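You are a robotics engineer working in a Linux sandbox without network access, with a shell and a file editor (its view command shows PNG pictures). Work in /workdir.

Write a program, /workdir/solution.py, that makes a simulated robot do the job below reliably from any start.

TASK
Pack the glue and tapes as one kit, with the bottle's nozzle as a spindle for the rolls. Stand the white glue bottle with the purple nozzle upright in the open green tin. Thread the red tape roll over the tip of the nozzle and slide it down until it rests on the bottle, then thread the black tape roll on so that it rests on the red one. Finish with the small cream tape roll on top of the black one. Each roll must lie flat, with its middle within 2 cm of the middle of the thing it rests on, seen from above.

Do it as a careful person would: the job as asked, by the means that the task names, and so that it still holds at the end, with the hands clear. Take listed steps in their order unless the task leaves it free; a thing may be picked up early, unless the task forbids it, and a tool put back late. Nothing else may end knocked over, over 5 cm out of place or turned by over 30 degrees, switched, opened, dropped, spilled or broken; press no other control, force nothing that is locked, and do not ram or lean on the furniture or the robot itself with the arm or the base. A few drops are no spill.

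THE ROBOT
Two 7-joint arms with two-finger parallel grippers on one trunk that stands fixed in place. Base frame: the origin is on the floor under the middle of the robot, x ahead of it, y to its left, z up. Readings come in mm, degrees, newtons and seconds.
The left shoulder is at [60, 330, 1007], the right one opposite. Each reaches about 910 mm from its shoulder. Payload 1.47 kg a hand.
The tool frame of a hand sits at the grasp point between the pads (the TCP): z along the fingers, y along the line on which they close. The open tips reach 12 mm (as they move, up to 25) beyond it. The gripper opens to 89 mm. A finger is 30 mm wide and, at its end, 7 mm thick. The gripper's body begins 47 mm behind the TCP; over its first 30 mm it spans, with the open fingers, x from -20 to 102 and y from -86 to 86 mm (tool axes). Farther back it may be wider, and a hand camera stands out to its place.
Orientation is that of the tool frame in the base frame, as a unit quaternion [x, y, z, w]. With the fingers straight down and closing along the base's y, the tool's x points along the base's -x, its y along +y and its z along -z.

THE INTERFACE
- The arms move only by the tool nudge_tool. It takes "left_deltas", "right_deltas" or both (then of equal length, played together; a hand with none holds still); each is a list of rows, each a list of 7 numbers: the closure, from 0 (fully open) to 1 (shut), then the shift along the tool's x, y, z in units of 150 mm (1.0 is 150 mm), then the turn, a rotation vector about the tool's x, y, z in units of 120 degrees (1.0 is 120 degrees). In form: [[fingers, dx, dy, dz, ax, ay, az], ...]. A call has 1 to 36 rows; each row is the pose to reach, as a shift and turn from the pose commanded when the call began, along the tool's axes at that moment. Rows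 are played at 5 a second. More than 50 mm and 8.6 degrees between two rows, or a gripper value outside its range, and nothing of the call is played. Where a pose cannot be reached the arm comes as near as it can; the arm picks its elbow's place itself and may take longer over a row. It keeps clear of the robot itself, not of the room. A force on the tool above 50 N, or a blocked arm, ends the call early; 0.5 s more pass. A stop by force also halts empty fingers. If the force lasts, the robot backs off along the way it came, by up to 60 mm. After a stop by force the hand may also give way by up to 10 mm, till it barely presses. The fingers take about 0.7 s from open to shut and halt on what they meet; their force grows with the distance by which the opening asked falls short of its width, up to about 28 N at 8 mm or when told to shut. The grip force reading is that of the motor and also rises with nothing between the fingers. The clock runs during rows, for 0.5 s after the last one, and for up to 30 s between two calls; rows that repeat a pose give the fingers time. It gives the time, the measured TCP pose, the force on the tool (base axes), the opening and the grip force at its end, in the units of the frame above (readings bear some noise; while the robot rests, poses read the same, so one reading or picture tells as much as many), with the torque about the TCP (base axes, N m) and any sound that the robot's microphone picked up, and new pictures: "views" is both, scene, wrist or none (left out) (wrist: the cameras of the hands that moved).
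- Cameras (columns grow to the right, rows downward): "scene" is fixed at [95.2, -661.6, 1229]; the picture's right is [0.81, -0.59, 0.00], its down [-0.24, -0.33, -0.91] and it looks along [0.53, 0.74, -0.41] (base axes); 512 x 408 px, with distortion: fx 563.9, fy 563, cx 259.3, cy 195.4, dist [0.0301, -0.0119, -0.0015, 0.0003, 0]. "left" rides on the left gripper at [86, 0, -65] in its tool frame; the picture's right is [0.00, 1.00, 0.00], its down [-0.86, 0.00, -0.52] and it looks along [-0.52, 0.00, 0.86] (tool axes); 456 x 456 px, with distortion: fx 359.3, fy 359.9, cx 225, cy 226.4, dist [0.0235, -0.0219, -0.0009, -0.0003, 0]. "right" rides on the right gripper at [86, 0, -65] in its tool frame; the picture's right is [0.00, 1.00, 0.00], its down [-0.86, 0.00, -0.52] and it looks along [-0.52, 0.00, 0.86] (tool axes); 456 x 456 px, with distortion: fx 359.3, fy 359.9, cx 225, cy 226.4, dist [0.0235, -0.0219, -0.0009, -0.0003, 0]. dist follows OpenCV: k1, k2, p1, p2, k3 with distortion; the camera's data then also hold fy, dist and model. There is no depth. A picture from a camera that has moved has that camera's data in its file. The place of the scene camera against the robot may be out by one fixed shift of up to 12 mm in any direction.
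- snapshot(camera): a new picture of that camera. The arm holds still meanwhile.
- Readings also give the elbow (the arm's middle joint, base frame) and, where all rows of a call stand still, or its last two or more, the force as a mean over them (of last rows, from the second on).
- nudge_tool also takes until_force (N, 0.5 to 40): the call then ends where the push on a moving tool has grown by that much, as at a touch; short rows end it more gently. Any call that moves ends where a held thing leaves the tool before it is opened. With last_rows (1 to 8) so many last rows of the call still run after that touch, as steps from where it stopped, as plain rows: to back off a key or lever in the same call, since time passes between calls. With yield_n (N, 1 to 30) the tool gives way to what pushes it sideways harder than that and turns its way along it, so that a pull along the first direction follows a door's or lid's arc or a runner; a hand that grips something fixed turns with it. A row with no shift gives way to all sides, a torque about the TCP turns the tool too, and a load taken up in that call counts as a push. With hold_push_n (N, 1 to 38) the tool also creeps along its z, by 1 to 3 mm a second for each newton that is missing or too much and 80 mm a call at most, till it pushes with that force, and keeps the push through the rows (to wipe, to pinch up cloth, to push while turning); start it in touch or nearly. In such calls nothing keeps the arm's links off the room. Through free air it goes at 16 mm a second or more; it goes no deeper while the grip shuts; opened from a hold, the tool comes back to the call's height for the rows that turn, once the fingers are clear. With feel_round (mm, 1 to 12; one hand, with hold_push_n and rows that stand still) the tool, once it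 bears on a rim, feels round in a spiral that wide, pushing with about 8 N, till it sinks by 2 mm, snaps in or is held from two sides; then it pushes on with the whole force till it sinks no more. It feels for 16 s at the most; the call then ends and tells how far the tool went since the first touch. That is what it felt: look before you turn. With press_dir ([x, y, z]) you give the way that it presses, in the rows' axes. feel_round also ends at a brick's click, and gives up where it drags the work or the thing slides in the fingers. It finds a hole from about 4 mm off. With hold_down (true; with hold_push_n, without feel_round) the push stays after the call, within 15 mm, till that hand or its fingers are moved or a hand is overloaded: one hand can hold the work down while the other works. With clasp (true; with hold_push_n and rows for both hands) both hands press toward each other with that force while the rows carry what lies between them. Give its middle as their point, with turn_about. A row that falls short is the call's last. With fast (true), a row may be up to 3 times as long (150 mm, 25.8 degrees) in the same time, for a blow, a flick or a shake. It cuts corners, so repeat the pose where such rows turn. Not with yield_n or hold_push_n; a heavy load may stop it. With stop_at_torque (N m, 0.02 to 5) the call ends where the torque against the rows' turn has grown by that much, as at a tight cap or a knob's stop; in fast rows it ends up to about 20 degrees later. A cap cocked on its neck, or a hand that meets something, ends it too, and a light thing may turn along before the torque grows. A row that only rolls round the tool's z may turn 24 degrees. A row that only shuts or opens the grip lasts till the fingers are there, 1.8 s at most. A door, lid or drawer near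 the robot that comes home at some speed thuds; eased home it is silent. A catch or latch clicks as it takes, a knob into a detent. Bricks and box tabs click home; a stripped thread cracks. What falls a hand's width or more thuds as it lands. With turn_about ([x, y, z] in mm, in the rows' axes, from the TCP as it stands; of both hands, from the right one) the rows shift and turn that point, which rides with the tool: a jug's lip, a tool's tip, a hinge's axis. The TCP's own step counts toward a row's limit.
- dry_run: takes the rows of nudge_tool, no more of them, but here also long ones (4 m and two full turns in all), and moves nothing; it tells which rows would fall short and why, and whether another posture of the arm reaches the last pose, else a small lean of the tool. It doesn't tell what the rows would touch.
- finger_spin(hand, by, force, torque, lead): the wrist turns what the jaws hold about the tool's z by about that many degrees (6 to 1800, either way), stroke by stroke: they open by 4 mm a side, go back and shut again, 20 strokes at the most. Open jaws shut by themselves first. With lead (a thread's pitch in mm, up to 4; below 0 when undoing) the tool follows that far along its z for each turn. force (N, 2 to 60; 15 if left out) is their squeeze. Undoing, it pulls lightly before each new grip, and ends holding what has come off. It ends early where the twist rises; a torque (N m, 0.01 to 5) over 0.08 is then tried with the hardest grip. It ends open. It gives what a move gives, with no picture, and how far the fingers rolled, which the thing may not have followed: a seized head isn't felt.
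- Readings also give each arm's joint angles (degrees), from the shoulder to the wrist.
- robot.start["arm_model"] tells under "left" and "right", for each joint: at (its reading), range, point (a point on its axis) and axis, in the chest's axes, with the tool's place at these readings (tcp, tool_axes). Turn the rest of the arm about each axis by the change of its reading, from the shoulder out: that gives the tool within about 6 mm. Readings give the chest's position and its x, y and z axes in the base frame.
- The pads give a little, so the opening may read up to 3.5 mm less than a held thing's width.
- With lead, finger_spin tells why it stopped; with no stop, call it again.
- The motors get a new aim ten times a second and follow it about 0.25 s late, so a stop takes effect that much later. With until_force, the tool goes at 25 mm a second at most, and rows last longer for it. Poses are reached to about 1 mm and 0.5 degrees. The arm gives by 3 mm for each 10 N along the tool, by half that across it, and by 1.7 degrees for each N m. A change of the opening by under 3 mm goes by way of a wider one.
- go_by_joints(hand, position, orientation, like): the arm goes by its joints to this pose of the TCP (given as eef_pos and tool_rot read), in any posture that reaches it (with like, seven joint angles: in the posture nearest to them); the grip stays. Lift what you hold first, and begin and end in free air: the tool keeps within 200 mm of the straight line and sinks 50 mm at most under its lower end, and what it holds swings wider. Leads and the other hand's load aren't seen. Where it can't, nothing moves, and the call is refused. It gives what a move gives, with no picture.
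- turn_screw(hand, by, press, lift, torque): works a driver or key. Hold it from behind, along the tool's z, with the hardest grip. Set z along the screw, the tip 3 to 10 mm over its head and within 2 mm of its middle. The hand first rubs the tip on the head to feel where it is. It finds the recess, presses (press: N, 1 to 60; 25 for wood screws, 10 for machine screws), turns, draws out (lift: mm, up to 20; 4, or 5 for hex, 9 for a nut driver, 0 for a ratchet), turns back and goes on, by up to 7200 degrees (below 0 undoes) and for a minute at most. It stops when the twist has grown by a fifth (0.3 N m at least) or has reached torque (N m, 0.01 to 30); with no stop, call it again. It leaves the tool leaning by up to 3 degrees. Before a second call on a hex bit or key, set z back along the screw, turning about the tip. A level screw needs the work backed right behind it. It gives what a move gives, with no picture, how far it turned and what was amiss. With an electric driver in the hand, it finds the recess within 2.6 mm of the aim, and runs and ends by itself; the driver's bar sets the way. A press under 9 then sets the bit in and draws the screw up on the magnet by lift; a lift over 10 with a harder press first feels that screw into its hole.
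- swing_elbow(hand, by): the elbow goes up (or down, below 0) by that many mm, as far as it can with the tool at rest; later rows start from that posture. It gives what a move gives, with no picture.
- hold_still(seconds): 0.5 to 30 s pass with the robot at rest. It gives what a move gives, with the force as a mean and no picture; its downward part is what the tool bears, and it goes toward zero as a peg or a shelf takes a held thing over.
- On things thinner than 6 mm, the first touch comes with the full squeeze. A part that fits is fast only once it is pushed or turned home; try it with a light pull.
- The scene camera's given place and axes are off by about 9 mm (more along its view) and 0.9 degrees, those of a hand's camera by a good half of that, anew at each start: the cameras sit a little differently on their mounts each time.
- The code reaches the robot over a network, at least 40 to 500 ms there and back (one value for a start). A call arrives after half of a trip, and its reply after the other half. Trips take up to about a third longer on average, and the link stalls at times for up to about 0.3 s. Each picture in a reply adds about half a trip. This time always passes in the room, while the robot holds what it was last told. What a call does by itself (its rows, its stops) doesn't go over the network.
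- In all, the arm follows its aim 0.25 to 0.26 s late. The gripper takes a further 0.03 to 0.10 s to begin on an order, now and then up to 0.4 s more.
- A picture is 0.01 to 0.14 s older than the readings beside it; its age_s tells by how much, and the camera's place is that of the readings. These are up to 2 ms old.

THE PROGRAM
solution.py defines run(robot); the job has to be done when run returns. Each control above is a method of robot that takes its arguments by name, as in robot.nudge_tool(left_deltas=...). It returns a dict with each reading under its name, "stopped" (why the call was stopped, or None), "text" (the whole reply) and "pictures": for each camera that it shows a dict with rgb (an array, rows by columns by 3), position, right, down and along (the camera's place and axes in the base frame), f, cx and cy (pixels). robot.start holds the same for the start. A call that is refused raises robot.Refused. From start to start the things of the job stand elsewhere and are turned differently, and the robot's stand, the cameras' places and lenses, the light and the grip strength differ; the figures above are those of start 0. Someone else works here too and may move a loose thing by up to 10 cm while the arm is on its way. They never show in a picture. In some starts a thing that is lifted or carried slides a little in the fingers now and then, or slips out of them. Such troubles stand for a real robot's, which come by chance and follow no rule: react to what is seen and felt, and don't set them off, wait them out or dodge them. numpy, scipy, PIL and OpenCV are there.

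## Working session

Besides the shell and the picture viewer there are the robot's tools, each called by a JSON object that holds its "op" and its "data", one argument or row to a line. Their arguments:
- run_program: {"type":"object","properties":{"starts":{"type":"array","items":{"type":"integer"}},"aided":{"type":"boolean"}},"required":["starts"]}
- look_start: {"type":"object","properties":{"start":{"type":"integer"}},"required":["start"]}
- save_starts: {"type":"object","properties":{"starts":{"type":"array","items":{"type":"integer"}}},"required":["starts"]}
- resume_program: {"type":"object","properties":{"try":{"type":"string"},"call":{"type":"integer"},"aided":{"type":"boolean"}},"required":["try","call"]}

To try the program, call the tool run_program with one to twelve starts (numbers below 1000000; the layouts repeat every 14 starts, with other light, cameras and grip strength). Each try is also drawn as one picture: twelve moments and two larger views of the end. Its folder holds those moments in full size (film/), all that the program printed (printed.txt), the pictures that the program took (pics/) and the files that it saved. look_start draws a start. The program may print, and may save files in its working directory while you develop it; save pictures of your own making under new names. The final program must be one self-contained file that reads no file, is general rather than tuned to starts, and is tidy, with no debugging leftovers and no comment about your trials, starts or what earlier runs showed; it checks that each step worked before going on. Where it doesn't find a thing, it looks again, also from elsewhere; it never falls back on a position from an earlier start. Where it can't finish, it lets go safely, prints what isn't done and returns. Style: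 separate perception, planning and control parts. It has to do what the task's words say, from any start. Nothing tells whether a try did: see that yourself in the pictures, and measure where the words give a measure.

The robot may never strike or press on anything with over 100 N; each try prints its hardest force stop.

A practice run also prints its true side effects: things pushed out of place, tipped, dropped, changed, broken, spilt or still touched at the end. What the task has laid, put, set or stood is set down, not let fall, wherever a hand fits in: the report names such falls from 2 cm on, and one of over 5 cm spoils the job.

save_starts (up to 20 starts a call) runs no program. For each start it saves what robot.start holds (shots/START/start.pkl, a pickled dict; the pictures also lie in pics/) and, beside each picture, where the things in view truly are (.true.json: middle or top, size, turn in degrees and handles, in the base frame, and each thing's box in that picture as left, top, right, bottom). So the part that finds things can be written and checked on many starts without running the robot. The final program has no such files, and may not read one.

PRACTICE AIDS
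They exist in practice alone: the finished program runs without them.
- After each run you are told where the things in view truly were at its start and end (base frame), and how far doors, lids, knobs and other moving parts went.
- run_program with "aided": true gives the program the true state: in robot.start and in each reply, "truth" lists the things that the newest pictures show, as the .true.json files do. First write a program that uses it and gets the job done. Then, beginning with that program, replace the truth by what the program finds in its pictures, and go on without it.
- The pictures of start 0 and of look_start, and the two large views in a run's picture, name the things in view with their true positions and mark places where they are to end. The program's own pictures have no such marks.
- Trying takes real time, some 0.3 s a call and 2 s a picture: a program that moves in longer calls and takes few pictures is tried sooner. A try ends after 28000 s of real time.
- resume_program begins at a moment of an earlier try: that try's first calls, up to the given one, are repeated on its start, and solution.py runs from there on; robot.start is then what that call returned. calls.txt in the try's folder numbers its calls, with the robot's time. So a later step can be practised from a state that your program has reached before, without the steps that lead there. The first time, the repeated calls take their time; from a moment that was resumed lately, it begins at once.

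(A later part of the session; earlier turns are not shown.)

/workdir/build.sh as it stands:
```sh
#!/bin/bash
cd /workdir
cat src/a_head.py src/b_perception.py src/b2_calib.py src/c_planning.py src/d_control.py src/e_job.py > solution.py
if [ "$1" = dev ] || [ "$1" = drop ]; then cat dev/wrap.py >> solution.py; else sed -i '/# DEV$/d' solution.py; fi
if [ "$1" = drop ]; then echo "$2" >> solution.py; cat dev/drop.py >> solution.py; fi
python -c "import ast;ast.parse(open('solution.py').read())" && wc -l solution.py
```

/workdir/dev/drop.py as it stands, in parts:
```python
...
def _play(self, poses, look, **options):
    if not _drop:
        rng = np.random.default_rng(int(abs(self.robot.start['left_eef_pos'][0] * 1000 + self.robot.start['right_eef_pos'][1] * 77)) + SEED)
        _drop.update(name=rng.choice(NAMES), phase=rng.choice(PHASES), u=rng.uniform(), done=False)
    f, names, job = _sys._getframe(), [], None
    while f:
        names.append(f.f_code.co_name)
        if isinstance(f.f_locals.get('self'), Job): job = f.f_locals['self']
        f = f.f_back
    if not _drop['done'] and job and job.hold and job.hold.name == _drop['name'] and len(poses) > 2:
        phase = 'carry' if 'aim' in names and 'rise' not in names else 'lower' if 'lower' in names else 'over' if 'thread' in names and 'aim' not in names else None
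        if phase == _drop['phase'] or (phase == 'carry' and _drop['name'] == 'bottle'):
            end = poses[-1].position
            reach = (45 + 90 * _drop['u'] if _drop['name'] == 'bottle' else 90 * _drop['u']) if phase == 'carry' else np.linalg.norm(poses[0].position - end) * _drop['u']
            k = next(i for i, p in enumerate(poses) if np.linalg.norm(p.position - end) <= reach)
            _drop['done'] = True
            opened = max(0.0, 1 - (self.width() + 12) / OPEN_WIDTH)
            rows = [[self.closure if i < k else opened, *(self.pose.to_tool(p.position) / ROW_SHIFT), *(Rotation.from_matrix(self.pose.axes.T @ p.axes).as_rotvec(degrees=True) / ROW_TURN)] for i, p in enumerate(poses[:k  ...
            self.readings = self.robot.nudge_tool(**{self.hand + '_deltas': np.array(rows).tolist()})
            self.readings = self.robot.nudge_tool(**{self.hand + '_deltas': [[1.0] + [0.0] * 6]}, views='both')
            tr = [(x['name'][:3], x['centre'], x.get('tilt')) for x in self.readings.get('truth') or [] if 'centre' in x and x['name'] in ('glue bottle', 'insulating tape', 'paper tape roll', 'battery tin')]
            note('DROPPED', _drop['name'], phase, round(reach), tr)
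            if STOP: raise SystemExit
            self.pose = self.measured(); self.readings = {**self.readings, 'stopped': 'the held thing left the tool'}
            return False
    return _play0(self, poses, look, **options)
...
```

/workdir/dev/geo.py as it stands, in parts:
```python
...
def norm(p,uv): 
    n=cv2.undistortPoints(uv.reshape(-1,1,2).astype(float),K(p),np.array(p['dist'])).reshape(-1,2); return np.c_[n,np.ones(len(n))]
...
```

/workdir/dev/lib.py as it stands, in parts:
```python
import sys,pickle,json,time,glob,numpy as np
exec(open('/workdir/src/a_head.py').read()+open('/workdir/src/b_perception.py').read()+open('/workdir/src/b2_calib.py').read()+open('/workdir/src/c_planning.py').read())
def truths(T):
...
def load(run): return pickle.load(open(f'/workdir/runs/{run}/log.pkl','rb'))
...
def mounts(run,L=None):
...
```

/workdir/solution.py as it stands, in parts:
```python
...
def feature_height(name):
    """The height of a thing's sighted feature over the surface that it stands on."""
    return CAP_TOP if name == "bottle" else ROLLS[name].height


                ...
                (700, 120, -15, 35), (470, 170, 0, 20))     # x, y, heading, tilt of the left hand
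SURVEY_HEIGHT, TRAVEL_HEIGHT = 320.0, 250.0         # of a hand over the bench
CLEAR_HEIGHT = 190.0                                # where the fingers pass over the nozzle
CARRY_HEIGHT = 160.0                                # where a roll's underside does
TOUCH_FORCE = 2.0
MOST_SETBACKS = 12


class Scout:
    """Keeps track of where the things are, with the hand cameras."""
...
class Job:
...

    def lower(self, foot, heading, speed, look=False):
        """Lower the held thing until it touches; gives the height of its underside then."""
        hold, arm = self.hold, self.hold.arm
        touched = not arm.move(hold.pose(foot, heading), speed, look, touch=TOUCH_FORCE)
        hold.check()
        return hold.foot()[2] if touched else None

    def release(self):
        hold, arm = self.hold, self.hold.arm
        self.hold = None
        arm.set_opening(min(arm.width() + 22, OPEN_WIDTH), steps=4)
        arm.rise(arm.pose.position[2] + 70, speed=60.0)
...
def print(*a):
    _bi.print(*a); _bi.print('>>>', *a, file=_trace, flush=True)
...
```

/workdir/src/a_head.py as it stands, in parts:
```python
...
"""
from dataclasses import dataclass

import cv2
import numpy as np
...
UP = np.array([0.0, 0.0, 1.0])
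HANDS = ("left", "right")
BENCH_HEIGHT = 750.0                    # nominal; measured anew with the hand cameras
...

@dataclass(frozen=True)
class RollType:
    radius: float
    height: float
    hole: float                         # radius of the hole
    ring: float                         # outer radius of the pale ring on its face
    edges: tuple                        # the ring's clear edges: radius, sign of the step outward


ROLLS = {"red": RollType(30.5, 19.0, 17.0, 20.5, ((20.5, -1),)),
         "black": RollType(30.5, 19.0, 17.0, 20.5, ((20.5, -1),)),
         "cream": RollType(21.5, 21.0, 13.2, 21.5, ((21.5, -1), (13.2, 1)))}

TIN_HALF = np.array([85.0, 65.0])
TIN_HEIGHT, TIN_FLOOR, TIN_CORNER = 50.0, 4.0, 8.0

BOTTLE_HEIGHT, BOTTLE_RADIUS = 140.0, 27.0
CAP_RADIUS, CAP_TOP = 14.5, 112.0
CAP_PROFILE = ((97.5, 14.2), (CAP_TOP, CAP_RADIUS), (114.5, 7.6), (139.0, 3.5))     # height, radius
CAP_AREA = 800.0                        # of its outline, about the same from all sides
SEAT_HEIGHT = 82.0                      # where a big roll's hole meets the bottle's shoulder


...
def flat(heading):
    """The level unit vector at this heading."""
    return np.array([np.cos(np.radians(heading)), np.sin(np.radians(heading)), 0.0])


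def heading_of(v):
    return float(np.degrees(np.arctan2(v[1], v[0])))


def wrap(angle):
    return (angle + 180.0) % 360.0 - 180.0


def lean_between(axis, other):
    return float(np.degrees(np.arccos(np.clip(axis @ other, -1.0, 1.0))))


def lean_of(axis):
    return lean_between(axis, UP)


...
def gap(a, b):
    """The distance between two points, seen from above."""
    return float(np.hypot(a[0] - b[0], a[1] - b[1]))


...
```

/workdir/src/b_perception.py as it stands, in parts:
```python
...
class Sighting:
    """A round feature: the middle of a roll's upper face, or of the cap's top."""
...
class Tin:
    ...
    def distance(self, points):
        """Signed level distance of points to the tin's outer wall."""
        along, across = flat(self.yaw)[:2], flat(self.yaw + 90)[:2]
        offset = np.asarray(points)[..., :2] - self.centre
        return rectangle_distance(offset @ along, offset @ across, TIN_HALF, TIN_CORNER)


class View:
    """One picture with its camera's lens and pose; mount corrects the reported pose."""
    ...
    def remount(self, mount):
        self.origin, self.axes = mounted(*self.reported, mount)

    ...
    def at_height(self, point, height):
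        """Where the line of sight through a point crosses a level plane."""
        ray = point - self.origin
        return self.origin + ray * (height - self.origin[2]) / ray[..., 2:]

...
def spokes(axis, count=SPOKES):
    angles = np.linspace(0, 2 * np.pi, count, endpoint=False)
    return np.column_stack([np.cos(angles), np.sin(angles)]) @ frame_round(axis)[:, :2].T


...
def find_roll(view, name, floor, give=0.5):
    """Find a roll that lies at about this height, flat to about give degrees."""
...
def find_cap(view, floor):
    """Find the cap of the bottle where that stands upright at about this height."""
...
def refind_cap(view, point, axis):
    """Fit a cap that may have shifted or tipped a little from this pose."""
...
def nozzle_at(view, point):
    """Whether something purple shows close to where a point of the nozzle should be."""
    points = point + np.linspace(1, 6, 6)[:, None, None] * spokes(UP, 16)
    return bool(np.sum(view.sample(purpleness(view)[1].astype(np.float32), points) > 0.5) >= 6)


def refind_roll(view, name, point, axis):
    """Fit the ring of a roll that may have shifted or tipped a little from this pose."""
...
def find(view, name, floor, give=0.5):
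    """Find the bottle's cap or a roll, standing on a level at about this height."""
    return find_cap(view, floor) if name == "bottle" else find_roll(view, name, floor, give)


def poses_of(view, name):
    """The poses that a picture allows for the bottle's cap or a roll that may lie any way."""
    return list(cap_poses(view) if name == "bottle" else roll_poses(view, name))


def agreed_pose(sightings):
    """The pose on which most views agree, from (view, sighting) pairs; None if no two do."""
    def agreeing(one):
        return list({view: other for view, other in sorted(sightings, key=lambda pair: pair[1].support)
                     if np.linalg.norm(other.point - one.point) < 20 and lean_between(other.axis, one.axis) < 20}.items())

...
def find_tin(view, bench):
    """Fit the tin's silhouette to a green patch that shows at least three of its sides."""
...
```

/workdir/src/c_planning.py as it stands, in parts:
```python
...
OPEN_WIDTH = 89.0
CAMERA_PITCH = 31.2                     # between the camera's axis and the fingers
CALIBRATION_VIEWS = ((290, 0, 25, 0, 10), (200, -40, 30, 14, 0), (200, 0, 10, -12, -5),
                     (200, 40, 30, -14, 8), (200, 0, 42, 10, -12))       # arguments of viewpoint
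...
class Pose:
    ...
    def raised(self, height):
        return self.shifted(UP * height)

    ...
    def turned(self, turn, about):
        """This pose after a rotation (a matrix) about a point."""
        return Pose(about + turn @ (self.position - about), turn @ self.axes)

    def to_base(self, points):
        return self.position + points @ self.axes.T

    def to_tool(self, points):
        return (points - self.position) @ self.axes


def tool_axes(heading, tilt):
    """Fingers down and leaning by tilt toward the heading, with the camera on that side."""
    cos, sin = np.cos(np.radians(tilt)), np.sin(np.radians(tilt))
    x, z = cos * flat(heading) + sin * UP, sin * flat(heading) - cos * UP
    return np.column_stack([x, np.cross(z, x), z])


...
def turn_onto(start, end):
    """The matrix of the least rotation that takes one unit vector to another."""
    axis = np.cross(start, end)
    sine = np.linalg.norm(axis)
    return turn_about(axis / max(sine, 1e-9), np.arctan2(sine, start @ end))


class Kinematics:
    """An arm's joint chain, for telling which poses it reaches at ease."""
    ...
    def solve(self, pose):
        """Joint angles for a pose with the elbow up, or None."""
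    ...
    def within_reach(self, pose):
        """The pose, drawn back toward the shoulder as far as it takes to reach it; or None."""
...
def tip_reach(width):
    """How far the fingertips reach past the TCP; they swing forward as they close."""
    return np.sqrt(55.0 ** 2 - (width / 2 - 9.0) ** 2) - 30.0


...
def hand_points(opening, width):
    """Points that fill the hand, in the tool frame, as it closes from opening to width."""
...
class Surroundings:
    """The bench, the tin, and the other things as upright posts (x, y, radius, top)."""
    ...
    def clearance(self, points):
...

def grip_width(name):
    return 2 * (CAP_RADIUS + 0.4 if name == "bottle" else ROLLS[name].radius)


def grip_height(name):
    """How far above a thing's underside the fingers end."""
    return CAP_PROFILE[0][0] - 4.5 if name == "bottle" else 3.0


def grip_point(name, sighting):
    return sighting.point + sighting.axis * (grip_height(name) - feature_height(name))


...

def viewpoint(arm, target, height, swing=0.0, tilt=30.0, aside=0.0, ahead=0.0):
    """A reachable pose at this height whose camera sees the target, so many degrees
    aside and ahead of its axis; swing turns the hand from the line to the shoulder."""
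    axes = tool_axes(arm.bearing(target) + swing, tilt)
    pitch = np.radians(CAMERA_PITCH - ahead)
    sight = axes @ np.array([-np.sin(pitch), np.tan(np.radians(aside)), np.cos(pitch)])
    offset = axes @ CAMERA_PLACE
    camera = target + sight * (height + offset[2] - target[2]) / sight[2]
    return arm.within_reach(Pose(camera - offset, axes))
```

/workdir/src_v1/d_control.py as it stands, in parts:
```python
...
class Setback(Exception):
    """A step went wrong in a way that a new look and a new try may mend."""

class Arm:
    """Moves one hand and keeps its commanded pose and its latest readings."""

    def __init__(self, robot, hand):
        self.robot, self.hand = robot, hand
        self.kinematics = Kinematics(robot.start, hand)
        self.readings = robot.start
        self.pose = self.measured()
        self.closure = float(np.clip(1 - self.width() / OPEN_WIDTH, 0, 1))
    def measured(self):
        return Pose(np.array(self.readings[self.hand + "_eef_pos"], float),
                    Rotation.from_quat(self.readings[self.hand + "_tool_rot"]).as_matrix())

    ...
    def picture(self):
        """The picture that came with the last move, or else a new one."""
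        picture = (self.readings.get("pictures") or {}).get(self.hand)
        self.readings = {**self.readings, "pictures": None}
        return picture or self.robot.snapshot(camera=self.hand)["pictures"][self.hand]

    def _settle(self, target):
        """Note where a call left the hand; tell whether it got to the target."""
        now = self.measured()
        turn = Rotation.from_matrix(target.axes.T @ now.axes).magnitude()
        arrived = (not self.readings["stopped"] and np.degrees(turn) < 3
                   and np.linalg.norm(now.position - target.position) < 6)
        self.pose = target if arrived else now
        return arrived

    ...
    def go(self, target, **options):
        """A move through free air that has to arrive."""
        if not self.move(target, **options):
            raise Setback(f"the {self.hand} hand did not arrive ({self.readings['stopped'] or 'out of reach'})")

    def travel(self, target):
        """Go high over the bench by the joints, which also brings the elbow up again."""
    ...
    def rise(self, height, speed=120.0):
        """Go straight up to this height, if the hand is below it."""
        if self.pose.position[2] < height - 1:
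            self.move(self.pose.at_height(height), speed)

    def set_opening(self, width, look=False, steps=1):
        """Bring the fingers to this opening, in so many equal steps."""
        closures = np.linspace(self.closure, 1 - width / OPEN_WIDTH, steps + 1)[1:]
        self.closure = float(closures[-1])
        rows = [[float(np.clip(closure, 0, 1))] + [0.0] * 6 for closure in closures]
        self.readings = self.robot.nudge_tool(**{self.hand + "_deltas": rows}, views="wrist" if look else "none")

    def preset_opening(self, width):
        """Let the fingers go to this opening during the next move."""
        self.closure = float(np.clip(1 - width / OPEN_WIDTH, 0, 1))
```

```bash
cd /workdir; python - <<'E'
s=open('src/b_perception.py').read()
s=s.replace("np.linalg.norm(other.point - one.point) < 20 and","np.linalg.norm(other.point - one.point) < 25 and")
open('src/b_perception.py','w').write(s)
s=open('src/c_planning.py').read()
a=s.index('@dataclass(frozen=True)\nclass Grasp:'); b=s.index('def grip_width(')
s=s[:a]+'''@dataclass(frozen=True)
class Grasp:
    """A grip across the diameter of a round thing; heading and tilt are as if it stood upright."""
    hand: str
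    heading: float
    tilt: float
    width: float
    opening: float

    def upright_pose(self, point, heading):
        """The tool's pose where the thing's axis goes through point, the fingers' lowest level."""
        axes = tool_axes(heading, self.tilt)
        pad = point + UP * (15 * abs(axes[2, 0]) - 10 * axes[2, 2])
        return Pose(pad - axes[:, 2] * (tip_reach(self.width) - 10), axes)

    def pose(self, name, sighting):
        """The tool's pose for taking a thing where it was sighted."""
        point = sighting.point + sighting.axis * (grip_height(name) - feature_height(name))
        return self.upright_pose(point, self.heading).turned(turn_onto(UP, sighting.axis), point)


'''+s[b:]
a=s.index('def grip_point('); b=s.index('def viewpoint(')
s=s[:a]+'''def clear_grasps(arm, hand, name, sighting, surroundings):
    """The grasps of one hand that touch nothing else, each with a cost for its awkwardness."""
    width, bearing = grip_width(name), arm.bearing(sighting.point)
    tilts = (0, *range(10, 51, 5)) if lean_of(sighting.axis) < 20 else range(-60, 91, 5)
    for spare in (22.0, 12.0):
        opening = min(width + spare, OPEN_WIDTH)
        shape = hand_points(opening, width)
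        for tilt, turn in product(tilts, range(0, 360, 10)):
            grasp = Grasp(hand, bearing + turn, tilt, width, opening)
            pose = grasp.pose(name, sighting)
            swing = abs(wrap(heading_of(pose.axes @ [1, 0, 1]) - bearing))
            if pose.axes[2, 2] > -0.6 or abs(pose.axes[2, 1]) > 0.4:
                continue
            points = pose.to_base(shape)
            heights = points[:, 2] - surroundings.bench
            if heights.min() < -1.5 or heights[shape[:, 2] < -40].min() < 12:
                continue
            clear = surroundings.clearance(points)
            if clear > 1.5:
                yield (max(0, 14 - clear) / 4 + swing / 45 + abs(tilt - 25) / 25 + (22 - spare) / 12
                       + 8 * abs(pose.axes[2, 1]) + max(0, -arm.side * sighting.point[1]) / 100), grasp


def plan_grasp(arms, name, sighting, goals, surroundings, failed):
    """The easiest clear grasp with which a thing can be lifted and brought upright to the goals
    (places of its underside); those like the failed ones come last. None if there is none."""
    options = []
    for hand, arm in arms.items():
        if gap(sighting.point, arm.shoulder) < 900:
            for cost, grasp in clear_grasps(arm, hand, name, sighting, surroundings):
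                retries = sum(old.hand == hand and abs(wrap(old.heading - grasp.heading)) < 25 for old in failed)
                options.append((cost + 2 * retries, grasp))
    best, least, goal_strain = None, np.inf, {}
    for cost, grasp in sorted(options, key=lambda option: option[0]):
        if cost >= least:
            break
        arm, key, pose = arms[grasp.hand], (grasp.hand, grasp.tilt), grasp.pose(name, sighting)
        if key not in goal_strain:
            goal_strain[key] = max(arm.strain(grasp.upright_pose(goal + UP * grip_height(name), arm.bearing(goal)))
                                   for goal in goals)
        cost += goal_strain[key]
        for step in (pose, pose.at_height(surroundings.bench + CLEAR_HEIGHT)):
            if cost < least:
                cost += arm.strain(step) / 2
        if cost < least:
            best, least = grasp, cost
    return best


def plan_set_down(arm, hold, spots, surroundings):
    """Spots of the bench, each with a heading, where a held thing can be set down; best first."""
    shape, rim = hand_points(hold.grasp.opening, hold.grasp.width), 34 * spokes(UP, 12)
    options = []
    for rank, spot in enumerate(spots):
        for swing in (0, 30, -30, 60, -60, 90, -90):
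            heading = arm.bearing(spot) + swing
            pose = hold.pose(spot, heading)
            clear = surroundings.clearance(np.vstack([spot + rim, pose.to_base(shape)]))
            if clear > 4:
                strain = arm.strain(pose) + arm.strain(pose.at_height(surroundings.bench + TRAVEL_HEIGHT))
                if strain < np.inf:
                    options.append((strain / 2 + abs(swing) / 45 + max(0, 30 - clear) / 8 + rank / 3, spot, heading))
                    break
    return [(spot, heading) for _, spot, heading in sorted(options, key=lambda option: option[0])]


'''+s[b:]
s=s.replace('''CALIBRATION_VIEWS = (''','''SURVEY_HEIGHT, TRAVEL_HEIGHT = 320.0, 250.0         # of a hand over the bench
CLEAR_HEIGHT = 190.0                                # where the fingers pass over the nozzle
CARRY_HEIGHT = 160.0                                # where a roll's underside does
SURVEY_SPOTS = ((620, 255, 0, 30), (560, 40, -20, 35), (720, 330, 0, 35), (520, 400, 20, 20),
                (700, 120, -15, 35), (470, 170, 0, 20))     # x, y, heading, tilt of the left hand
ORBIT_VIEWS = ((215, 0, 45, 0, 20), (215, 60, 42, 0, 20), (215, 60, 10, 0, -12), (215, 0, 10, 0, -12),
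               (215, -60, 10, 0, -12), (215, -60, 42, 0, 20))
CALIBRATION_VIEWS = (''')
s=s.replace('''    return arm.within_reach(Pose(camera - offset, axes))''','''    return arm.within_reach(Pose(np.clip(camera - offset, (330, -520, 0), (880, 520, 1300)), axes))''')
open('src/c_planning.py','w').write(s)
s=open('src/a_head.py').read()
s=s.replace('from dataclasses import dataclass\n','from dataclasses import dataclass\nfrom itertools import product\n')
open('src/a_head.py','w').write(s)
E
cat > src/e_job.py <<'E'


# ======================================================================================
# The job
# ======================================================================================

STEPS = ("bottle", "red", "black", "cream")
TITLES = {"bottle": "standing the glue bottle in the tin",
          "red": "threading the red roll onto the bottle",
          "black": "threading the black roll onto the red one",
          "cream": "laying the cream roll on the black one"}
TOUCH_FORCE = 2.0
MOST_SETBACKS = 15


class Scout:
    """Keeps track of where the things are, with the hand cameras."""

    def __init__(self, arms):
        self.arms = arms
        self.mounts = {hand: np.zeros(6) for hand in HANDS}
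        self.bench = BENCH_HEIGHT
        self.tin = None
        self.loose = {}                 # the last sighting of each thing that is not packed yet
        self.spots = []                 # places on the bench from which things were taken
        self.packed = []
        self.spindle = None             # x and y of the bottle, once it stands in the tin

    # --- what is known ---

    def seat(self, name):
        """The height at which a thing comes to rest in the kit."""
        heights = [SEAT_HEIGHT] + [ROLLS[roll].height for roll in STEPS[1:]]
        return self.bench + TIN_FLOOR + sum(heights[:STEPS.index(name)])

    def resting_height(self, name, point):
        """The height of a thing's sighted feature if it stands on the bench or in the tin there."""
        in_tin = self.tin is not None and self.tin.distance(point) < 0
        return self.bench + TIN_FLOOR * in_tin + feature_height(name)

    def stands(self, name):
        """Whether a loose thing stands upright on the bench or on the floor of the tin."""
        seen = self.loose[name]
        return lean_of(seen.axis) < 8 and abs(seen.point[2] - self.resting_height(name, seen.point)) < 7

    def surroundings(self, without):
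        posts = [(*seen.point[:2], ROLLS[name].radius, seen.point[2])
                 for name, seen in self.loose.items() if name not in (without, "bottle")]
        if self.packed:
            shoulder = self.seat("red") + sum(ROLLS[name].height for name in self.packed[1:])
            posts += [(*self.spindle, ROLLS["red"].radius, shoulder),
                      (*self.spindle, CAP_RADIUS, self.seat("bottle") + BOTTLE_HEIGHT)]
        return Surroundings(self.bench, self.tin, posts)

    def free_spots(self):
        """Places that are surely on the bench: where things stood, then between the things."""
        known = [np.r_[place[:2], self.bench] for place in
                 (*self.spots[:len(STEPS)], *(seen.point for seen in self.loose.values()), self.tin.centre)]
        between = [(a + b) / 2 for a, b in combinations(known, 2)]
        return [spot for spot in self.spots[::-1] + between if self.tin.distance(spot) > 35]

    # --- taking in pictures ---

    def view(self, arm):
        return View(arm.picture(), self.mounts[arm.hand])

    def note_tin(self, view):
        """Remember the tin if a view shows it; what stands in it moves along."""
        tin = find_tin(view, self.bench)
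        if tin and self.packed and gap(tin.centre, self.tin.centre) > 15:
            self.spindle = tin.centre
        self.tin = tin or self.tin
        return tin

    def note(self, view):
        """Remember the tin and the loose things that a view shows standing; gives the latter."""
        self.note_tin(view)
        found = {}
        for name in STEPS[len(self.packed):]:
            seen = find(view, name, self.bench)
            if seen:
                point = view.at_height(seen.point, self.resting_height(name, seen.point))
                found[name] = Sighting(point, UP, seen.support)
        self.loose.update(found)
        return found

    def watch(self, arm, name):
        """Where a loose thing is now; if it has moved, where it comes to rest. None if unseen."""
        for _ in range(8):
            last = self.loose[name]
            seen = self.note(self.view(arm)).get(name)
            if seen is None or gap(seen.point, last.point) < 3:
                return seen
        return None

    # --- moving the cameras ---

    def lift(self, arm):
        """Bring a hand up to where it can travel."""
        arm.rise(self.bench + CLEAR_HEIGHT)
        if arm.pose.position[2] < self.bench + TRAVEL_HEIGHT - 5:
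            high = arm.pose.at_height(self.bench + TRAVEL_HEIGHT)
            arm.move(arm.kinematics.within_reach(high) or high)

    def park(self, arm):
        place = Pose(np.array([430.0, arm.kinematics.side * 400, self.bench + SURVEY_HEIGHT]), tool_axes(0, 20))
        if np.linalg.norm(arm.pose.position - place.position) > 20:
            self.lift(arm)
            arm.travel(place)

    def take_turn(self, hand):
        """Park the other hand and lift this one; gives its arm."""
        for other in self.arms.values():
            if other.hand != hand:
                self.park(other)
        self.lift(self.arms[hand])
        return self.arms[hand]

    def survey(self, first="left"):
        """Views of the bench from one high place after another."""
        for x, y, heading, tilt in SURVEY_SPOTS:
            for hand in sorted(HANDS, key=lambda hand: hand != first):
                arm = self.take_turn(hand)
                side = arm.kinematics.side
                arm.travel(Pose(np.array([x, side * y, self.bench + SURVEY_HEIGHT]), tool_axes(side * heading, tilt)))
                yield self.view(arm)

    def look_round(self, target, viewpoints, hand=None):
        """Views of a target from those of the viewpoints that a hand reaches."""
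        hand = hand or ("left" if target[1] > 0 else "right")
        arm = self.take_turn(hand)
        for height, *angles in viewpoints:
            pose = viewpoint(arm.kinematics, target, self.bench + height, *angles)
            if pose is None:
                continue
            if arm.kinematics.solve(arm.pose) is None or gap(arm.pose.position, target) > 300:
                self.lift(arm)
                arm.travel(arm.kinematics.within_reach(pose.at_height(self.bench + TRAVEL_HEIGHT)) or pose)
            if arm.move(pose, look=True):
                yield self.view(arm)

    # --- finding and measuring ---

    def take_stock(self):
        """Find the tin and the things, and measure the cameras' mounts on a roll."""
        for view in self.survey():
            self.note(view)
            if self.tin and len(self.loose) == len(STEPS):
                break
        if self.tin is None or not self.loose.keys() & ROLLS.keys():
            raise Failure("the tin or the rolls are nowhere to be seen")
        for hand in HANDS:
            for _ in range(3):
                if self.calibrate(hand):
                    break

    def calibrate(self, hand):
        """Measure a camera's mount by looking at the nearest roll from several sides."""
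        home = (580.0, self.arms[hand].kinematics.side * 200)
        target = min((self.loose[name].point for name in ROLLS if name in self.loose), key=lambda p: gap(p, home))
        records = []
        for view in self.look_round(target, CALIBRATION_VIEWS, hand):
            found = self.note(view)
            records += [(view, name, seen.point) for name, seen in found.items()
                        if name in ROLLS and seen.support > 0.8]
        if len(records) < 4:
            return False
        mount, bench, misfits = calibrate(records, self.bench)
        if misfits.max() > 1.0:
            return False
        self.mounts[hand], self.bench = mount, bench
        view.remount(mount)
        self.note(view)
        return True

    def inspect(self, name, target):
        """Look at a place from all sides for a thing that may lie any way; tells whether it is there."""
        sightings = []
        for view in self.look_round(target, ORBIT_VIEWS):
            if name in self.note(view):
                return True
            sightings += [(view, seen) for seen in poses_of(view, name)]
        seen = agreed_pose(sightings)
        note("inspect", name, len(sightings), seen)  # DEV
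        if seen:
            self.loose[name] = seen
        return seen is not None

    def seek(self, name, hand):
        """Find a thing wherever and however it lies, beginning with this hand."""
        for view in self.survey(hand):
            if name in self.note(view):
                return
            hint = max(poses_of(view, name), key=lambda seen: seen.support, default=None)
            if hint and self.inspect(name, hint.point):
                return
        for spot in (np.r_[self.tin.centre, self.bench], *self.free_spots()[:8]):
            if self.inspect(name, spot + 30 * UP):
                return
        raise Failure("it is nowhere to be seen")

    def in_place(self, name, hand):
        """Look whether a thing rests in its place in the kit."""
        top = np.r_[self.spindle, self.seat("bottle") + CAP_TOP]
        height = self.seat(name) + feature_height(name)
        for view in self.look_round(top, REVIEW_VIEWS, hand):
            self.note_tin(view)
            seen = find(view, name, self.seat(name), give=10.0)
            if seen:
                point = view.at_height(seen.point, height)
                note("review", name, round(gap(point, self.spindle), 1), round(seen.point[2] - height, 1), round(lean_of(seen.axis), 1), round(seen.support, 2))  # DEV
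                if name == "bottle":
                    self.spindle = point[:2]
                if self.tin.distance(point) < -15 and gap(point, self.spindle) < 12 and lean_of(seen.axis) < 10:
                    return True
        return False


class Hold:
    """A thing in a hand, with its sighted feature and its axis in the tool's frame."""

    def __init__(self, name, arm, grasp, sighting):
        self.name, self.arm, self.grasp = name, arm, grasp
        self.note(sighting)

    def note(self, sighting):
        tool = self.arm.measured()
        self.point, self.axis = tool.to_tool(sighting.point), sighting.axis @ tool.axes

    def foot(self):
        """Where the middle of the thing's underside is now."""
        return self.arm.measured().to_base(self.point - self.axis * feature_height(self.name))

    def pose(self, foot, heading):
        """The tool's pose that holds the thing upright with its underside's middle at foot."""
        axes = tool_axes(heading, self.grasp.tilt)
        axes = turn_onto(axes @ self.axis, UP) @ axes
        return Pose(foot + UP * feature_height(self.name) - axes @ self.point, axes)

    def lost(self):
        return self.arm.width() < 0.6 * self.grasp.width

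    def move(self, target, speed, look=False, touch=None):
        """Move the hand and make sure that the thing is still in it; tells whether it arrived."""
        arrived = self.arm.move(target, speed, look, touch)
        if self.lost():
            raise Setback("it slipped out of the fingers")
        return arrived

    def update(self, view):
        """Measure anew how the thing sits in the fingers."""
        tool = self.arm.measured()
        point, axis = tool.to_base(self.point), tool.axes @ self.axis
        seen = refind_cap(view, point, axis) if self.name == "bottle" else refind_roll(view, self.name, point, axis)
        if seen and np.linalg.norm(seen.point - point) < 25:
            if lean_between(seen.axis, axis) > 3 or np.linalg.norm(seen.point - point) > 3: note("hold changed", self.name, (seen.point - point).round(1), round(lean_between(seen.axis, axis), 1), round(seen.support, 2))  # DEV
            self.note(seen)
        else: print("hold unseen", self.name)  # DEV


class Job:
    """Packs the things one after another, and mends what goes wrong on the way."""

    def __init__(self, robot):
        self.arms = {hand: Arm(robot, hand) for hand in HANDS}
        self.scout = Scout(self.arms)
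        self.hand = "left"              # the one that worked last
        self.hold = None
        self.failed = []                # grasps that came to nothing in the current step

    def run(self):
        scout = self.scout
        scout.take_stock()
        setbacks = 0
        while len(scout.packed) < len(STEPS):
            name = STEPS[len(scout.packed)]
            try:
                self.pack(name)
            except Setback as setback:
                print(f"While {TITLES[name]}: {setback}.")
                setbacks += 1
                if setbacks == MOST_SETBACKS:
                    raise Failure("too much went wrong") from setback
                self.start_over()

    def pack(self, name):
        self.pick(name)
        if name == "bottle":
            self.stand()
        else:
            self.thread()
        if not self.scout.in_place(name, self.hand):
            raise Setback("it is not seen in its place")
        self.scout.packed.append(name)
        self.failed = []

    # --- picking up ---

    def pick(self, name):
        scout = self.scout
        if name not in scout.loose:
            scout.seek(name, self.hand)
        if not scout.stands(name):
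            self.set_upright(name)
        for _ in range(5):
            middle = scout.tin.centre if name == "bottle" else scout.spindle
            goals = [np.r_[middle, height] for height in (scout.seat(name), self.carry_height(name))]
            grasp = self.plan(name, goals)
            if self.approach(name, grasp):
                return self.grip(name, grasp)
        del scout.loose[name]
        raise Setback("the fingers do not get round it")

    def carry_height(self, name):
        """The height at which a thing's underside passes over the tin or the nozzle."""
        return self.scout.bench + (TIN_HEIGHT + 20 if name == "bottle" else CARRY_HEIGHT)

    def plan(self, name, goals):
        scout = self.scout
        chains = {hand: arm.kinematics for hand, arm in self.arms.items()}
        grasp = plan_grasp(chains, name, scout.loose[name], goals, scout.surroundings(name), self.failed)
        note("plan", name, grasp)  # DEV
        if grasp is None:
            del scout.loose[name]
            raise Setback("no hand can get at it")
        return grasp

    def hover(self, grasp, pose):
        """Bring the open hand high above a pose; gives its arm."""
        self.hand = grasp.hand
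        arm = self.scout.take_turn(grasp.hand)
        arm.set_opening(grasp.opening)
        high = pose.at_height(self.scout.bench + TRAVEL_HEIGHT)
        arm.travel(arm.kinematics.within_reach(high) or high)
        return arm

    def come_near(self, arm, pose):
        """Go down until the fingers are a little above a pose."""
        if gap(arm.pose.position, pose.position) > 15:
            arm.go(pose.at_height(self.scout.bench + CLEAR_HEIGHT))
        arm.go(pose.raised(60.0), look=True)

    def feel_down(self, arm, pose):
        """Go down to a pose, stopping at a touch; tells whether the fingers got deep enough."""
        if not arm.move(pose, speed=25.0, look=True, touch=3.0):
            arm.go(arm.pose.raised(2.0), look=True)
        return arm.pose.position[2] < pose.position[2] + 6

    def approach(self, name, grasp):
        """Bring the open fingers down round a standing thing, looking on the way.
        Tells whether they are round it."""
        scout = self.scout
        planned = scout.loose[name]
        arm = self.hover(grasp, grasp.pose(name, planned))
        seen = scout.watch(arm, name)
        if seen is None:
            del scout.loose[name]
            raise Setback("it is no longer where it was")
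        if gap(seen.point, planned.point) > 10:
            return False
        self.come_near(arm, grasp.pose(name, seen))
        seen = scout.watch(arm, name)
        if seen is None or gap(seen.point, planned.point) > 10:
            return False
        deep = self.feel_down(arm, grasp.pose(name, seen))
        last = scout.note(scout.view(arm)).get(name)
        if last is None or gap(last.point, seen.point) > 4:
            return False
        if not deep:
            self.failed.append(grasp)
        return deep

    def grip(self, name, grasp):
        """Close the fingers on a thing, lift it and see how it sits."""
        scout, arm = self.scout, self.arms[grasp.hand]
        arm.set_opening(0.0)
        if scout.stands(name):
            scout.spots.append(np.r_[scout.loose[name].point[:2], scout.bench])
        seen = scout.loose.pop(name)
        if abs(arm.width() - grasp.width) > 4:
            self.failed.append(grasp)
            arm.set_opening(grasp.opening, steps=4)
            raise Setback("the fingers did not close on it properly")
        self.hold = Hold(name, arm, grasp, seen)
        self.hold.move(arm.pose.raised(TIN_HEIGHT + 20), 80.0, look=True)
        self.hold.update(scout.view(arm))

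    def set_upright(self, name):
        """Take a thing that lies askew or on top of something, and stand it on the bench."""
        scout = self.scout
        goal = min(scout.free_spots(), key=lambda spot: gap(spot, (700.0, 0.0)))
        grasp = self.plan(name, [goal])
        pose = grasp.pose(name, scout.loose[name])
        arm = self.hover(grasp, pose)
        self.come_near(arm, pose)
        if not self.feel_down(arm, pose):
            self.failed.append(grasp)
            del scout.loose[name]
            raise Setback("the fingers do not get round it")
        self.grip(name, grasp)
        self.put_aside()
        self.failed = []

    # --- putting in place ---

    def carry(self, foot, short):
        """Bring the held thing's underside so far short of a point; gives the view from there."""
        hold, arm = self.hold, self.hold.arm
        heading = arm.kinematics.bearing(foot)
        pose = hold.pose(foot - short * flat(heading), heading)
        if arm.pose.position[2] < pose.position[2] - 8:
            hold.move(arm.pose.at_height(pose.position[2]), 120.0)
        if not hold.move(pose, 130.0, look=True):
            raise Setback("the hand could not get there")
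        view = self.scout.view(arm)
        hold.update(view)
        return view

    def aim(self, place, short, locate):
        """Carry the held thing up to a place and find that with locate(view), from higher
        up if need be; follow it if it has moved. Gives the place."""
        for _ in range(6):
            for back, up in ((0, 0), (30, 90), (110, 110)):
                seen = locate(self.carry(place + UP * up, short + back))
                if seen is not None:
                    break
            else:
                raise Setback("the place for it is not to be seen")
            moved, place = gap(seen, place), np.r_[seen[:2], place[2]]
            if moved < 6:
                if up > 0:
                    self.carry(place, short)
                return place
        raise Setback("the place for it does not keep still")

    def touch_down(self, place, heading, level, look=False):
        """Lower the held thing, slowly near this level, until it touches; tells whether
        it then rests at that level."""
        hold = self.hold
        for height, speed in ((level + 12, 25.0), (level - 12, 10.0)):
            if height < hold.foot()[2] and not hold.move(hold.pose(np.r_[place[:2], height], heading),
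                                                         speed, look, TOUCH_FORCE):
                note("touch", hold.name, round(hold.foot()[2] - level, 1))  # DEV
                return abs(hold.foot()[2] - level) < 8
        return False

    def release(self):
        arm = self.hold.arm
        self.hold = None
        arm.set_opening(min(arm.width() + 22, OPEN_WIDTH), steps=4)
        arm.rise(arm.pose.position[2] + 70, speed=60.0)

    def stand(self):
        """Stand the held bottle in the middle of the tin."""
        scout, hold = self.scout, self.hold

        def locate(view):
            tin = scout.note_tin(view)
            return tin and tin.centre

        place = self.aim(np.r_[scout.tin.centre, self.carry_height("bottle")], 0.0, locate)
        if not self.touch_down(place, hold.arm.kinematics.bearing(place), scout.seat("bottle")):
            raise Setback("it did not come down on the floor of the tin")
        scout.spindle = hold.foot()[:2]
        self.release()

    def thread(self):
        """Slide the held roll down the nozzle until it rests."""
        scout, hold, arm = self.scout, self.hold, self.hold.arm
        seat, floor = scout.seat(hold.name), scout.seat("bottle")

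        def locate(view):
            scout.note_tin(view)
            if hold.name == "cream":    # the black roll hides the cap by now
                ring = find_roll(view, "black", scout.seat("black"), give=5.0)
                return ring and view.at_height(ring.point, seat)
            cap = find_cap(view, floor)
            return cap and view.at_height(cap.point, floor + CAP_TOP)

        for offset in (np.zeros(3), np.zeros(3), *(2.5 * spokes(UP, 5))):
            place = self.aim(np.r_[scout.spindle, self.carry_height(hold.name)],
                             55 + 0.6 * max(0, hold.grasp.tilt - 25), locate)
            scout.spindle = place[:2]
            heading = arm.kinematics.bearing(place)
            hold.move(hold.pose(place, heading), 60.0)
            ready = np.r_[place[:2], max(floor + CAP_TOP + 5, seat + 6)] + offset
            if hold.move(hold.pose(ready, heading), 25.0, True, TOUCH_FORCE):
                hold.update(scout.view(arm))
                ready[:2] -= (arm.measured().position - arm.pose.position)[:2]
                nozzle = np.r_[place[:2], min(seat + ROLLS[hold.name].height, floor + BOTTLE_HEIGHT - 3)]
                if (hold.move(hold.pose(ready, heading), 10.0, touch=TOUCH_FORCE)
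                        and self.touch_down(ready, heading, seat, look=True) and nozzle_at(scout.view(arm), nozzle)):
                    return self.release()
            print("thread retry", hold.name, round(hold.foot()[2] - seat, 1))  # DEV
            hold.move(arm.pose.at_height(hold.pose(place, heading).position[2]), 40.0)
        raise Setback("it does not go onto the nozzle")

    # --- giving way ---

    def put_aside(self):
        """Set the held thing down upright on a free spot of the bench."""
        scout, hold, arm = self.scout, self.hold, self.hold.arm
        places = plan_set_down(arm.kinematics, hold, scout.free_spots(), scout.surroundings(hold.name))
        note("aside", [(s.round(), round(h)) for s, h in places[:3]])  # DEV
        for spot, heading in places[:4]:
            scout.lift(arm)
            arm.travel(hold.pose(spot, heading).at_height(scout.bench + TRAVEL_HEIGHT))
            hold.move(hold.pose(spot + 60 * UP, heading), 100.0, look=True)
            hold.update(scout.view(arm))
            hold.move(hold.pose(spot + 40 * UP, heading), 40.0)
            if self.touch_down(spot, heading, scout.bench):
                scout.loose[hold.name] = Sighting(spot + UP * feature_height(hold.name), UP, 1.0)
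                return self.release()
        raise Setback("there is no free spot for it")

    def let_go(self):
        """Leave the hands empty; whatever is still held is set down, not dropped."""
        for _ in range(3):
            if self.hold and self.hold.lost():
                self.hold.arm.set_opening(OPEN_WIDTH)
                self.hold = None
            if self.hold:
                with suppress(Setback):
                    self.put_aside()

    def start_over(self):
        """Empty the hands; if the trouble was at the kit, see how much of that still stands."""
        scout = self.scout
        at_kit = self.hold is not None and not self.hold.lost()
        self.let_go()
        if self.hold:
            raise Failure("what the hand holds cannot be set down")
        while at_kit and scout.packed and not scout.in_place(scout.packed[-1], self.hand):
            scout.packed.pop()

    def finish(self):
        """Leave the hands empty and clear of the work."""
        self.let_go()
        for arm in self.arms.values():
            with suppress(Setback):
                self.scout.park(arm)


def run(robot):
    job = Job(robot)
    try:
        job.run()
    except (Setback, Failure) as trouble:
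        print(f"Gave up: {trouble}.")
    job.finish()
    for name in STEPS[len(job.scout.packed):]:
        print(f"Not done: {TITLES[name]}.")
E
python - <<'E'
s=open('/workdir/src/a_head.py').read()
s=s.replace('from dataclasses import dataclass\nfrom itertools import product\n','from contextlib import suppress\nfrom dataclasses import dataclass\nfrom itertools import combinations, product\n')
open('/workdir/src/a_head.py','w').write(s)
s=open('/workdir/src/d_control.py').read()
s=s.replace('''class Arm:''','''class Failure(Exception):
    """The job cannot be finished."""


class Arm:''')
s=s[:s.index('    def preset_opening')].rstrip()+'\n'
s=s.replace('''    def set_opening(self, width, look=False, steps=1):''','''    def set_opening(self, width, steps=1):''').replace('''rows}, views="wrist" if look else "none")''','''rows})''')
open('/workdir/src/d_control.py','w').write(s)
s=open('/workdir/src/c_planning.py').read()
s=s.replace('''CALIBRATION_VIEWS = (''','''REVIEW_VIEWS = ((215, 0, 15, 0, -4), (215, 25, 15, 0, -4), (215, -25, 15, 0, -4))
CALIBRATION_VIEWS = (''')
open('/workdir/src/c_planning.py','w').write(s)
s=open('/workdir/dev/drop.py').read()
s=s.replace("phase = 'carry' if 'aim' in names and 'rise' not in names else 'lower' if 'lower' in names else","phase = None if gap(poses[-1].position, self.pose.position) < 20 else 'carry' if 'aim' in names else")
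open('/workdir/dev/drop.py','w').write(s)
E
./build.sh dev; python -m pyflakes solution.py 2>/dev/null | head
```

```text
1588 solution.py
```

```bash
cd /workdir; python - <<'E'
s=open('src/e_job.py').read()
def rep(a,b):
    global s
    assert s.count(a)==1,(s.count(a),a)
    s=s.replace(a,b)
a=s.index('    def lift(self, arm):'); b=s.index('    # --- finding and measuring')
s=s[:a]+'''    def travel(self, arm, pose):
        """Lift a hand and bring it to a pose, or as high above that as it travels."""
        def high(pose):
            pose = pose.at_height(max(pose.position[2], self.bench + TRAVEL_HEIGHT))
            return arm.kinematics.within_reach(pose) or pose

        arm.rise(self.bench + CLEAR_HEIGHT)
        if arm.pose.position[2] < self.bench + TRAVEL_HEIGHT - 5:
            arm.move(high(arm.pose))
        arm.travel(high(pose))

    def park(self, arm):
        place = Pose(np.array([430.0, arm.kinematics.side * 400, self.bench + SURVEY_HEIGHT]), tool_axes(0, 20))
        if np.linalg.norm(arm.pose.position - place.position) > 20:
            self.travel(arm, place)

    def take_turn(self, hand):
        """Park the other hand and lift this one clear of the things; gives its arm."""
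        for other in self.arms.values():
            if other.hand != hand:
                self.park(other)
        self.arms[hand].rise(self.bench + CLEAR_HEIGHT)
        return self.arms[hand]

    def survey(self, first="left"):
        """Views of the bench from one high place after another."""
        for x, y, heading, tilt in SURVEY_SPOTS:
            for hand in sorted(HANDS, key=lambda hand: hand != first):
                arm = self.take_turn(hand)
                side = arm.kinematics.side
                place = np.array([x, side * y, self.bench + SURVEY_HEIGHT])
                self.travel(arm, Pose(place, tool_axes(side * heading, tilt)))
                yield self.view(arm)

    def look_round(self, target, viewpoints, hand=None):
        """Views of a target from those of the viewpoints that a hand reaches."""
        arm = self.take_turn(hand or ("left" if target[1] > 0 else "right"))
        for height, *angles in viewpoints:
            pose = viewpoint(arm.kinematics, target, self.bench + height, *angles)
            if pose is None:
                continue
            if gap(arm.pose.position, target) > 300 or arm.pose.angle_to(pose) > 100:
                self.travel(arm, pose)
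            if arm.move(pose, look=True):
                yield self.view(arm)

'''+s[b:]
rep('''        high = pose.at_height(self.scout.bench + TRAVEL_HEIGHT)
        arm.travel(arm.kinematics.within_reach(high) or high)
''','''        self.scout.travel(arm, pose)
''')
a=s.index('    def touch_down('); b=s.index('    def release(self):')
s=s[:a]+'''    def lower(self, foot, heading, speed, look=False):
        """Lower the held thing's underside to a point; tells whether it got there untouched."""
        return self.hold.move(self.hold.pose(foot, heading), speed, look, TOUCH_FORCE)

    def touch_down(self, foot, heading, look=False):
        """Lower the held thing slowly until it touches; tells whether it then rests at foot."""
        touched = not self.lower(foot - 12 * UP, heading, 10.0, look)
        note("touch", self.hold.name, touched, round(self.hold.foot()[2] - foot[2], 1))  # DEV
        return touched and abs(self.hold.foot()[2] - foot[2]) < 8

'''+s[b:]
rep('''        if not self.touch_down(place, hold.arm.kinematics.bearing(place), scout.seat("bottle")):
''','''        foot, heading = np.r_[place[:2], scout.seat("bottle")], hold.arm.kinematics.bearing(place)
        if not (self.lower(foot + 12 * UP, heading, 25.0) and self.touch_down(foot, heading)):
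''')
rep('''            if hold.move(hold.pose(ready, heading), 25.0, True, TOUCH_FORCE):''','''            if self.lower(ready, heading, 25.0, look=True):''')
rep('''                if (hold.move(hold.pose(ready, heading), 10.0, touch=TOUCH_FORCE)
                        and self.touch_down(ready, heading, seat, look=True) and nozzle_at(scout.view(arm), nozzle)):''','''                if (self.lower(ready, heading, 10.0) and self.touch_down(np.r_[ready[:2], seat], heading, look=True)
                        and nozzle_at(scout.view(arm), nozzle)):''')
rep('''            scout.lift(arm)
            arm.travel(hold.pose(spot, heading).at_height(scout.bench + TRAVEL_HEIGHT))
''','''            scout.travel(arm, hold.pose(spot, heading))
''')
rep('''            hold.move(hold.pose(spot + 40 * UP, heading), 40.0)
            if self.touch_down(spot, heading, scout.bench):''','''            hold.move(hold.pose(spot + 50 * UP, heading), 40.0)
            if self.lower(spot + 12 * UP, heading, 25.0) and self.touch_down(spot, heading):''')
open('src/e_job.py','w').write(s)
s=open('src/c_planning.py').read()
rep('''    def to_base(self, points):''','''    def angle_to(self, other):
        return float(np.degrees(Rotation.from_matrix(self.axes.T @ other.axes).magnitude()))

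    def to_base(self, points):''')
open('src/c_planning.py','w').write(s)
s=open('src/d_control.py').read()
rep('''        turn = Rotation.from_matrix(target.axes.T @ now.axes).magnitude()
        arrived = (not self.readings["stopped"] and np.degrees(turn) < 3''','''        arrived = (not self.readings["stopped"] and now.angle_to(target) < 3''')
open('src/d_control.py','w').write(s)
E
python dev/t_all.py red,black,cream runs/012_start3[0-5] | cut -c1-200
cat > dev/t_plan.py <<'E'
exec(open('dev/lib.py').read())
S=pickle.load(open('shots/0/start.pkl','rb')); K={h:Kinematics(S,h) for h in HANDS}
sur=Surroundings(750,Tin(np.array([620.,200]),20),[])
for name,z in (('bottle',767),('bottle',776),('cream',771.5),('red',780.5)):
  for x,y in ((520,-100),(680,-200),(760,-300),(830,-300)):
    row=[];t0=time.time()
    for az in range(0,360,45):
        g=plan_grasp(K,name,Sighting(np.array([x,y,z]),flat(az),1),[np.array([650,-100,750.])],sur,[])
        row.append(g and f'{g.hand[0]}{g.tilt}')
    print(name,z,(x,y),row,round((time.time()-t0)/8,1))
t0=time.time(); print(plan_grasp(K,'red',Sighting(np.array([700,400,769.]),UP,1),[np.array([620,200,836.])],sur,[]),time.time()-t0)
E
python dev/t_plan.py
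```

```text
red held 18/24 dz [-1.7 -0.2  0.5] xy [0.9 1.5 1.6] tilterr [0.2 0.4 0.7] sup [100. 100. 100.]
    miss [('start30', 55), ('start31', 46), ('start32', 113), ('start33', 72), ('start34', 66), ('start35', 54)]
red near 6/6 dz [-1.4 -0.1  0.2] xy [0.5 1.1 1.4] tilterr [0.2 0.3 0.4] sup [100. 100. 100.]
red mid 21/21 dz [-1.7 -0.4  0.7] xy [1.  1.2 1.3] tilterr [0.3 1.4 2. ] sup [ 91.7  97.2 100. ]
red far 59/59 dz [-1.7 -0.4  4.7] xy [0.8 1.5 2.1] tilterr [0.1 0.1 0.4] sup [100. 100. 100.]
black held 24/24 dz [-1.4 -0.2  0.4] xy [0.6 1.2 2.1] tilterr [0.2 0.3 0.5] sup [ 91.7  96.1 100. ]
black near 7/7 dz [-1.5 -0.3  0. ] xy [0.7 1.1 1.2] tilterr [0.1 0.3 0.3] sup [100. 100. 100.]
black mid 19/19 dz [-1.6 -0.2  0.8] xy [0.8 1.2 2.3] tilterr [0.1 0.2 0.3] sup [ 84.7 100.  100. ]
black far 42/44 dz [-1.2  1.1  4.6] xy [0.9 1.5 2.3] tilterr [0.1 0.2 0.3] sup [100. 100. 100.]
    miss [('start30', 51), ('start30', 58)]
cream held 24/24 dz [0.2 1.  1.9] xy [0.9 1.7 1.8] tilterr [0.3 0.6 0.9] sup [ 98.6  99.  100. ]
cream near 6/6 dz [0.4 0.8 1.7] xy [1.  1.4 1.7] tilterr [0.2 0.4 0.5] sup [100. 100. 100.]
cream mid 18/18 dz [0.7 1.5 2.4] xy [1.2 1.5 1.6] tilterr [0.2 0.5 0.7] sup [ 76.4  86.2 100. ]
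cream far 70/73 dz [-9.4  2.4  7.9] xy [  1.1   1.4 301.2] tilterr [0.1 0.3 0.3] sup [ 68.1 100.  100. ]
    miss [('start30', 29), ('start30', 35), ('start30', 40)]
bottle 767 (520, -100) ['r60', 'r55', 'r60', 'r55', 'l60', 'l55', 'l70', 'r55'] 1.1
bottle 767 (680, -200) ['r80', 'r75', 'r55', 'r60', 'r55', 'r60', 'r55', 'r70'] 1.8
bottle 767 (760, -300) [None, 'r85', 'r75', 'r55', None, 'r55', 'r55', 'r85'] 1.0
bottle 767 (830, -300) [None, None, None, 'r55', None, 'r55', None, None] 1.1
bottle 776 (520, -100) ['r50', 'r50', 'r50', 'r50', 'l50', 'l50', 'r50', 'r50'] 1.4
bottle 776 (680, -200) ['r80', 'r75', 'r50', 'r50', 'l50', 'r50', 'r50', 'r55'] 1.5
bottle 776 (760, -300) [None, 'r85', 'r50', 'r50', None, 'r50', 'r50', 'r85'] 1.1
bottle 776 (830, -300) [None, None, 'r75', 'r50', None, 'r50', 'r60', None] 1.2
cream 771.5 (520, -100) ['r55', 'r55', 'r55', 'r55', 'l55', 'l55', 'r55', 'r55'] 1.0
cream 771.5 (680, -200) ['r80', 'r75', 'r55', 'r55', 'r55', 'r55', 'r55', 'r60'] 1.5
cream 771.5 (760, -300) [None, None, 'r55', 'r55', None, 'r55', 'r55', 'r80'] 0.8
cream 771.5 (830, -300) [None, None, 'r80', 'r55', None, 'r55', None, None] 0.9
red 780.5 (520, -100) ['r50', 'r50', 'r50', 'r50', 'l50', 'l50', 'r50', 'r50'] 1.1
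red 780.5 (680, -200) ['r80', 'r75', 'r50', 'r50', 'l50', 'r50', 'r50', 'r55'] 1.4
red 780.5 (760, -300) [None, 'r75', 'r50', 'r50', None, 'r50', 'r50', 'r75'] 1.1
red 780.5 (830, -300) [None, None, 'r75', 'r50', None, 'r50', 'r60', None] 1.3
Grasp(hand='left', heading=6.235733850377247, tilt=20, width=61.0, opening=83.0) 0.3298304080963135
```

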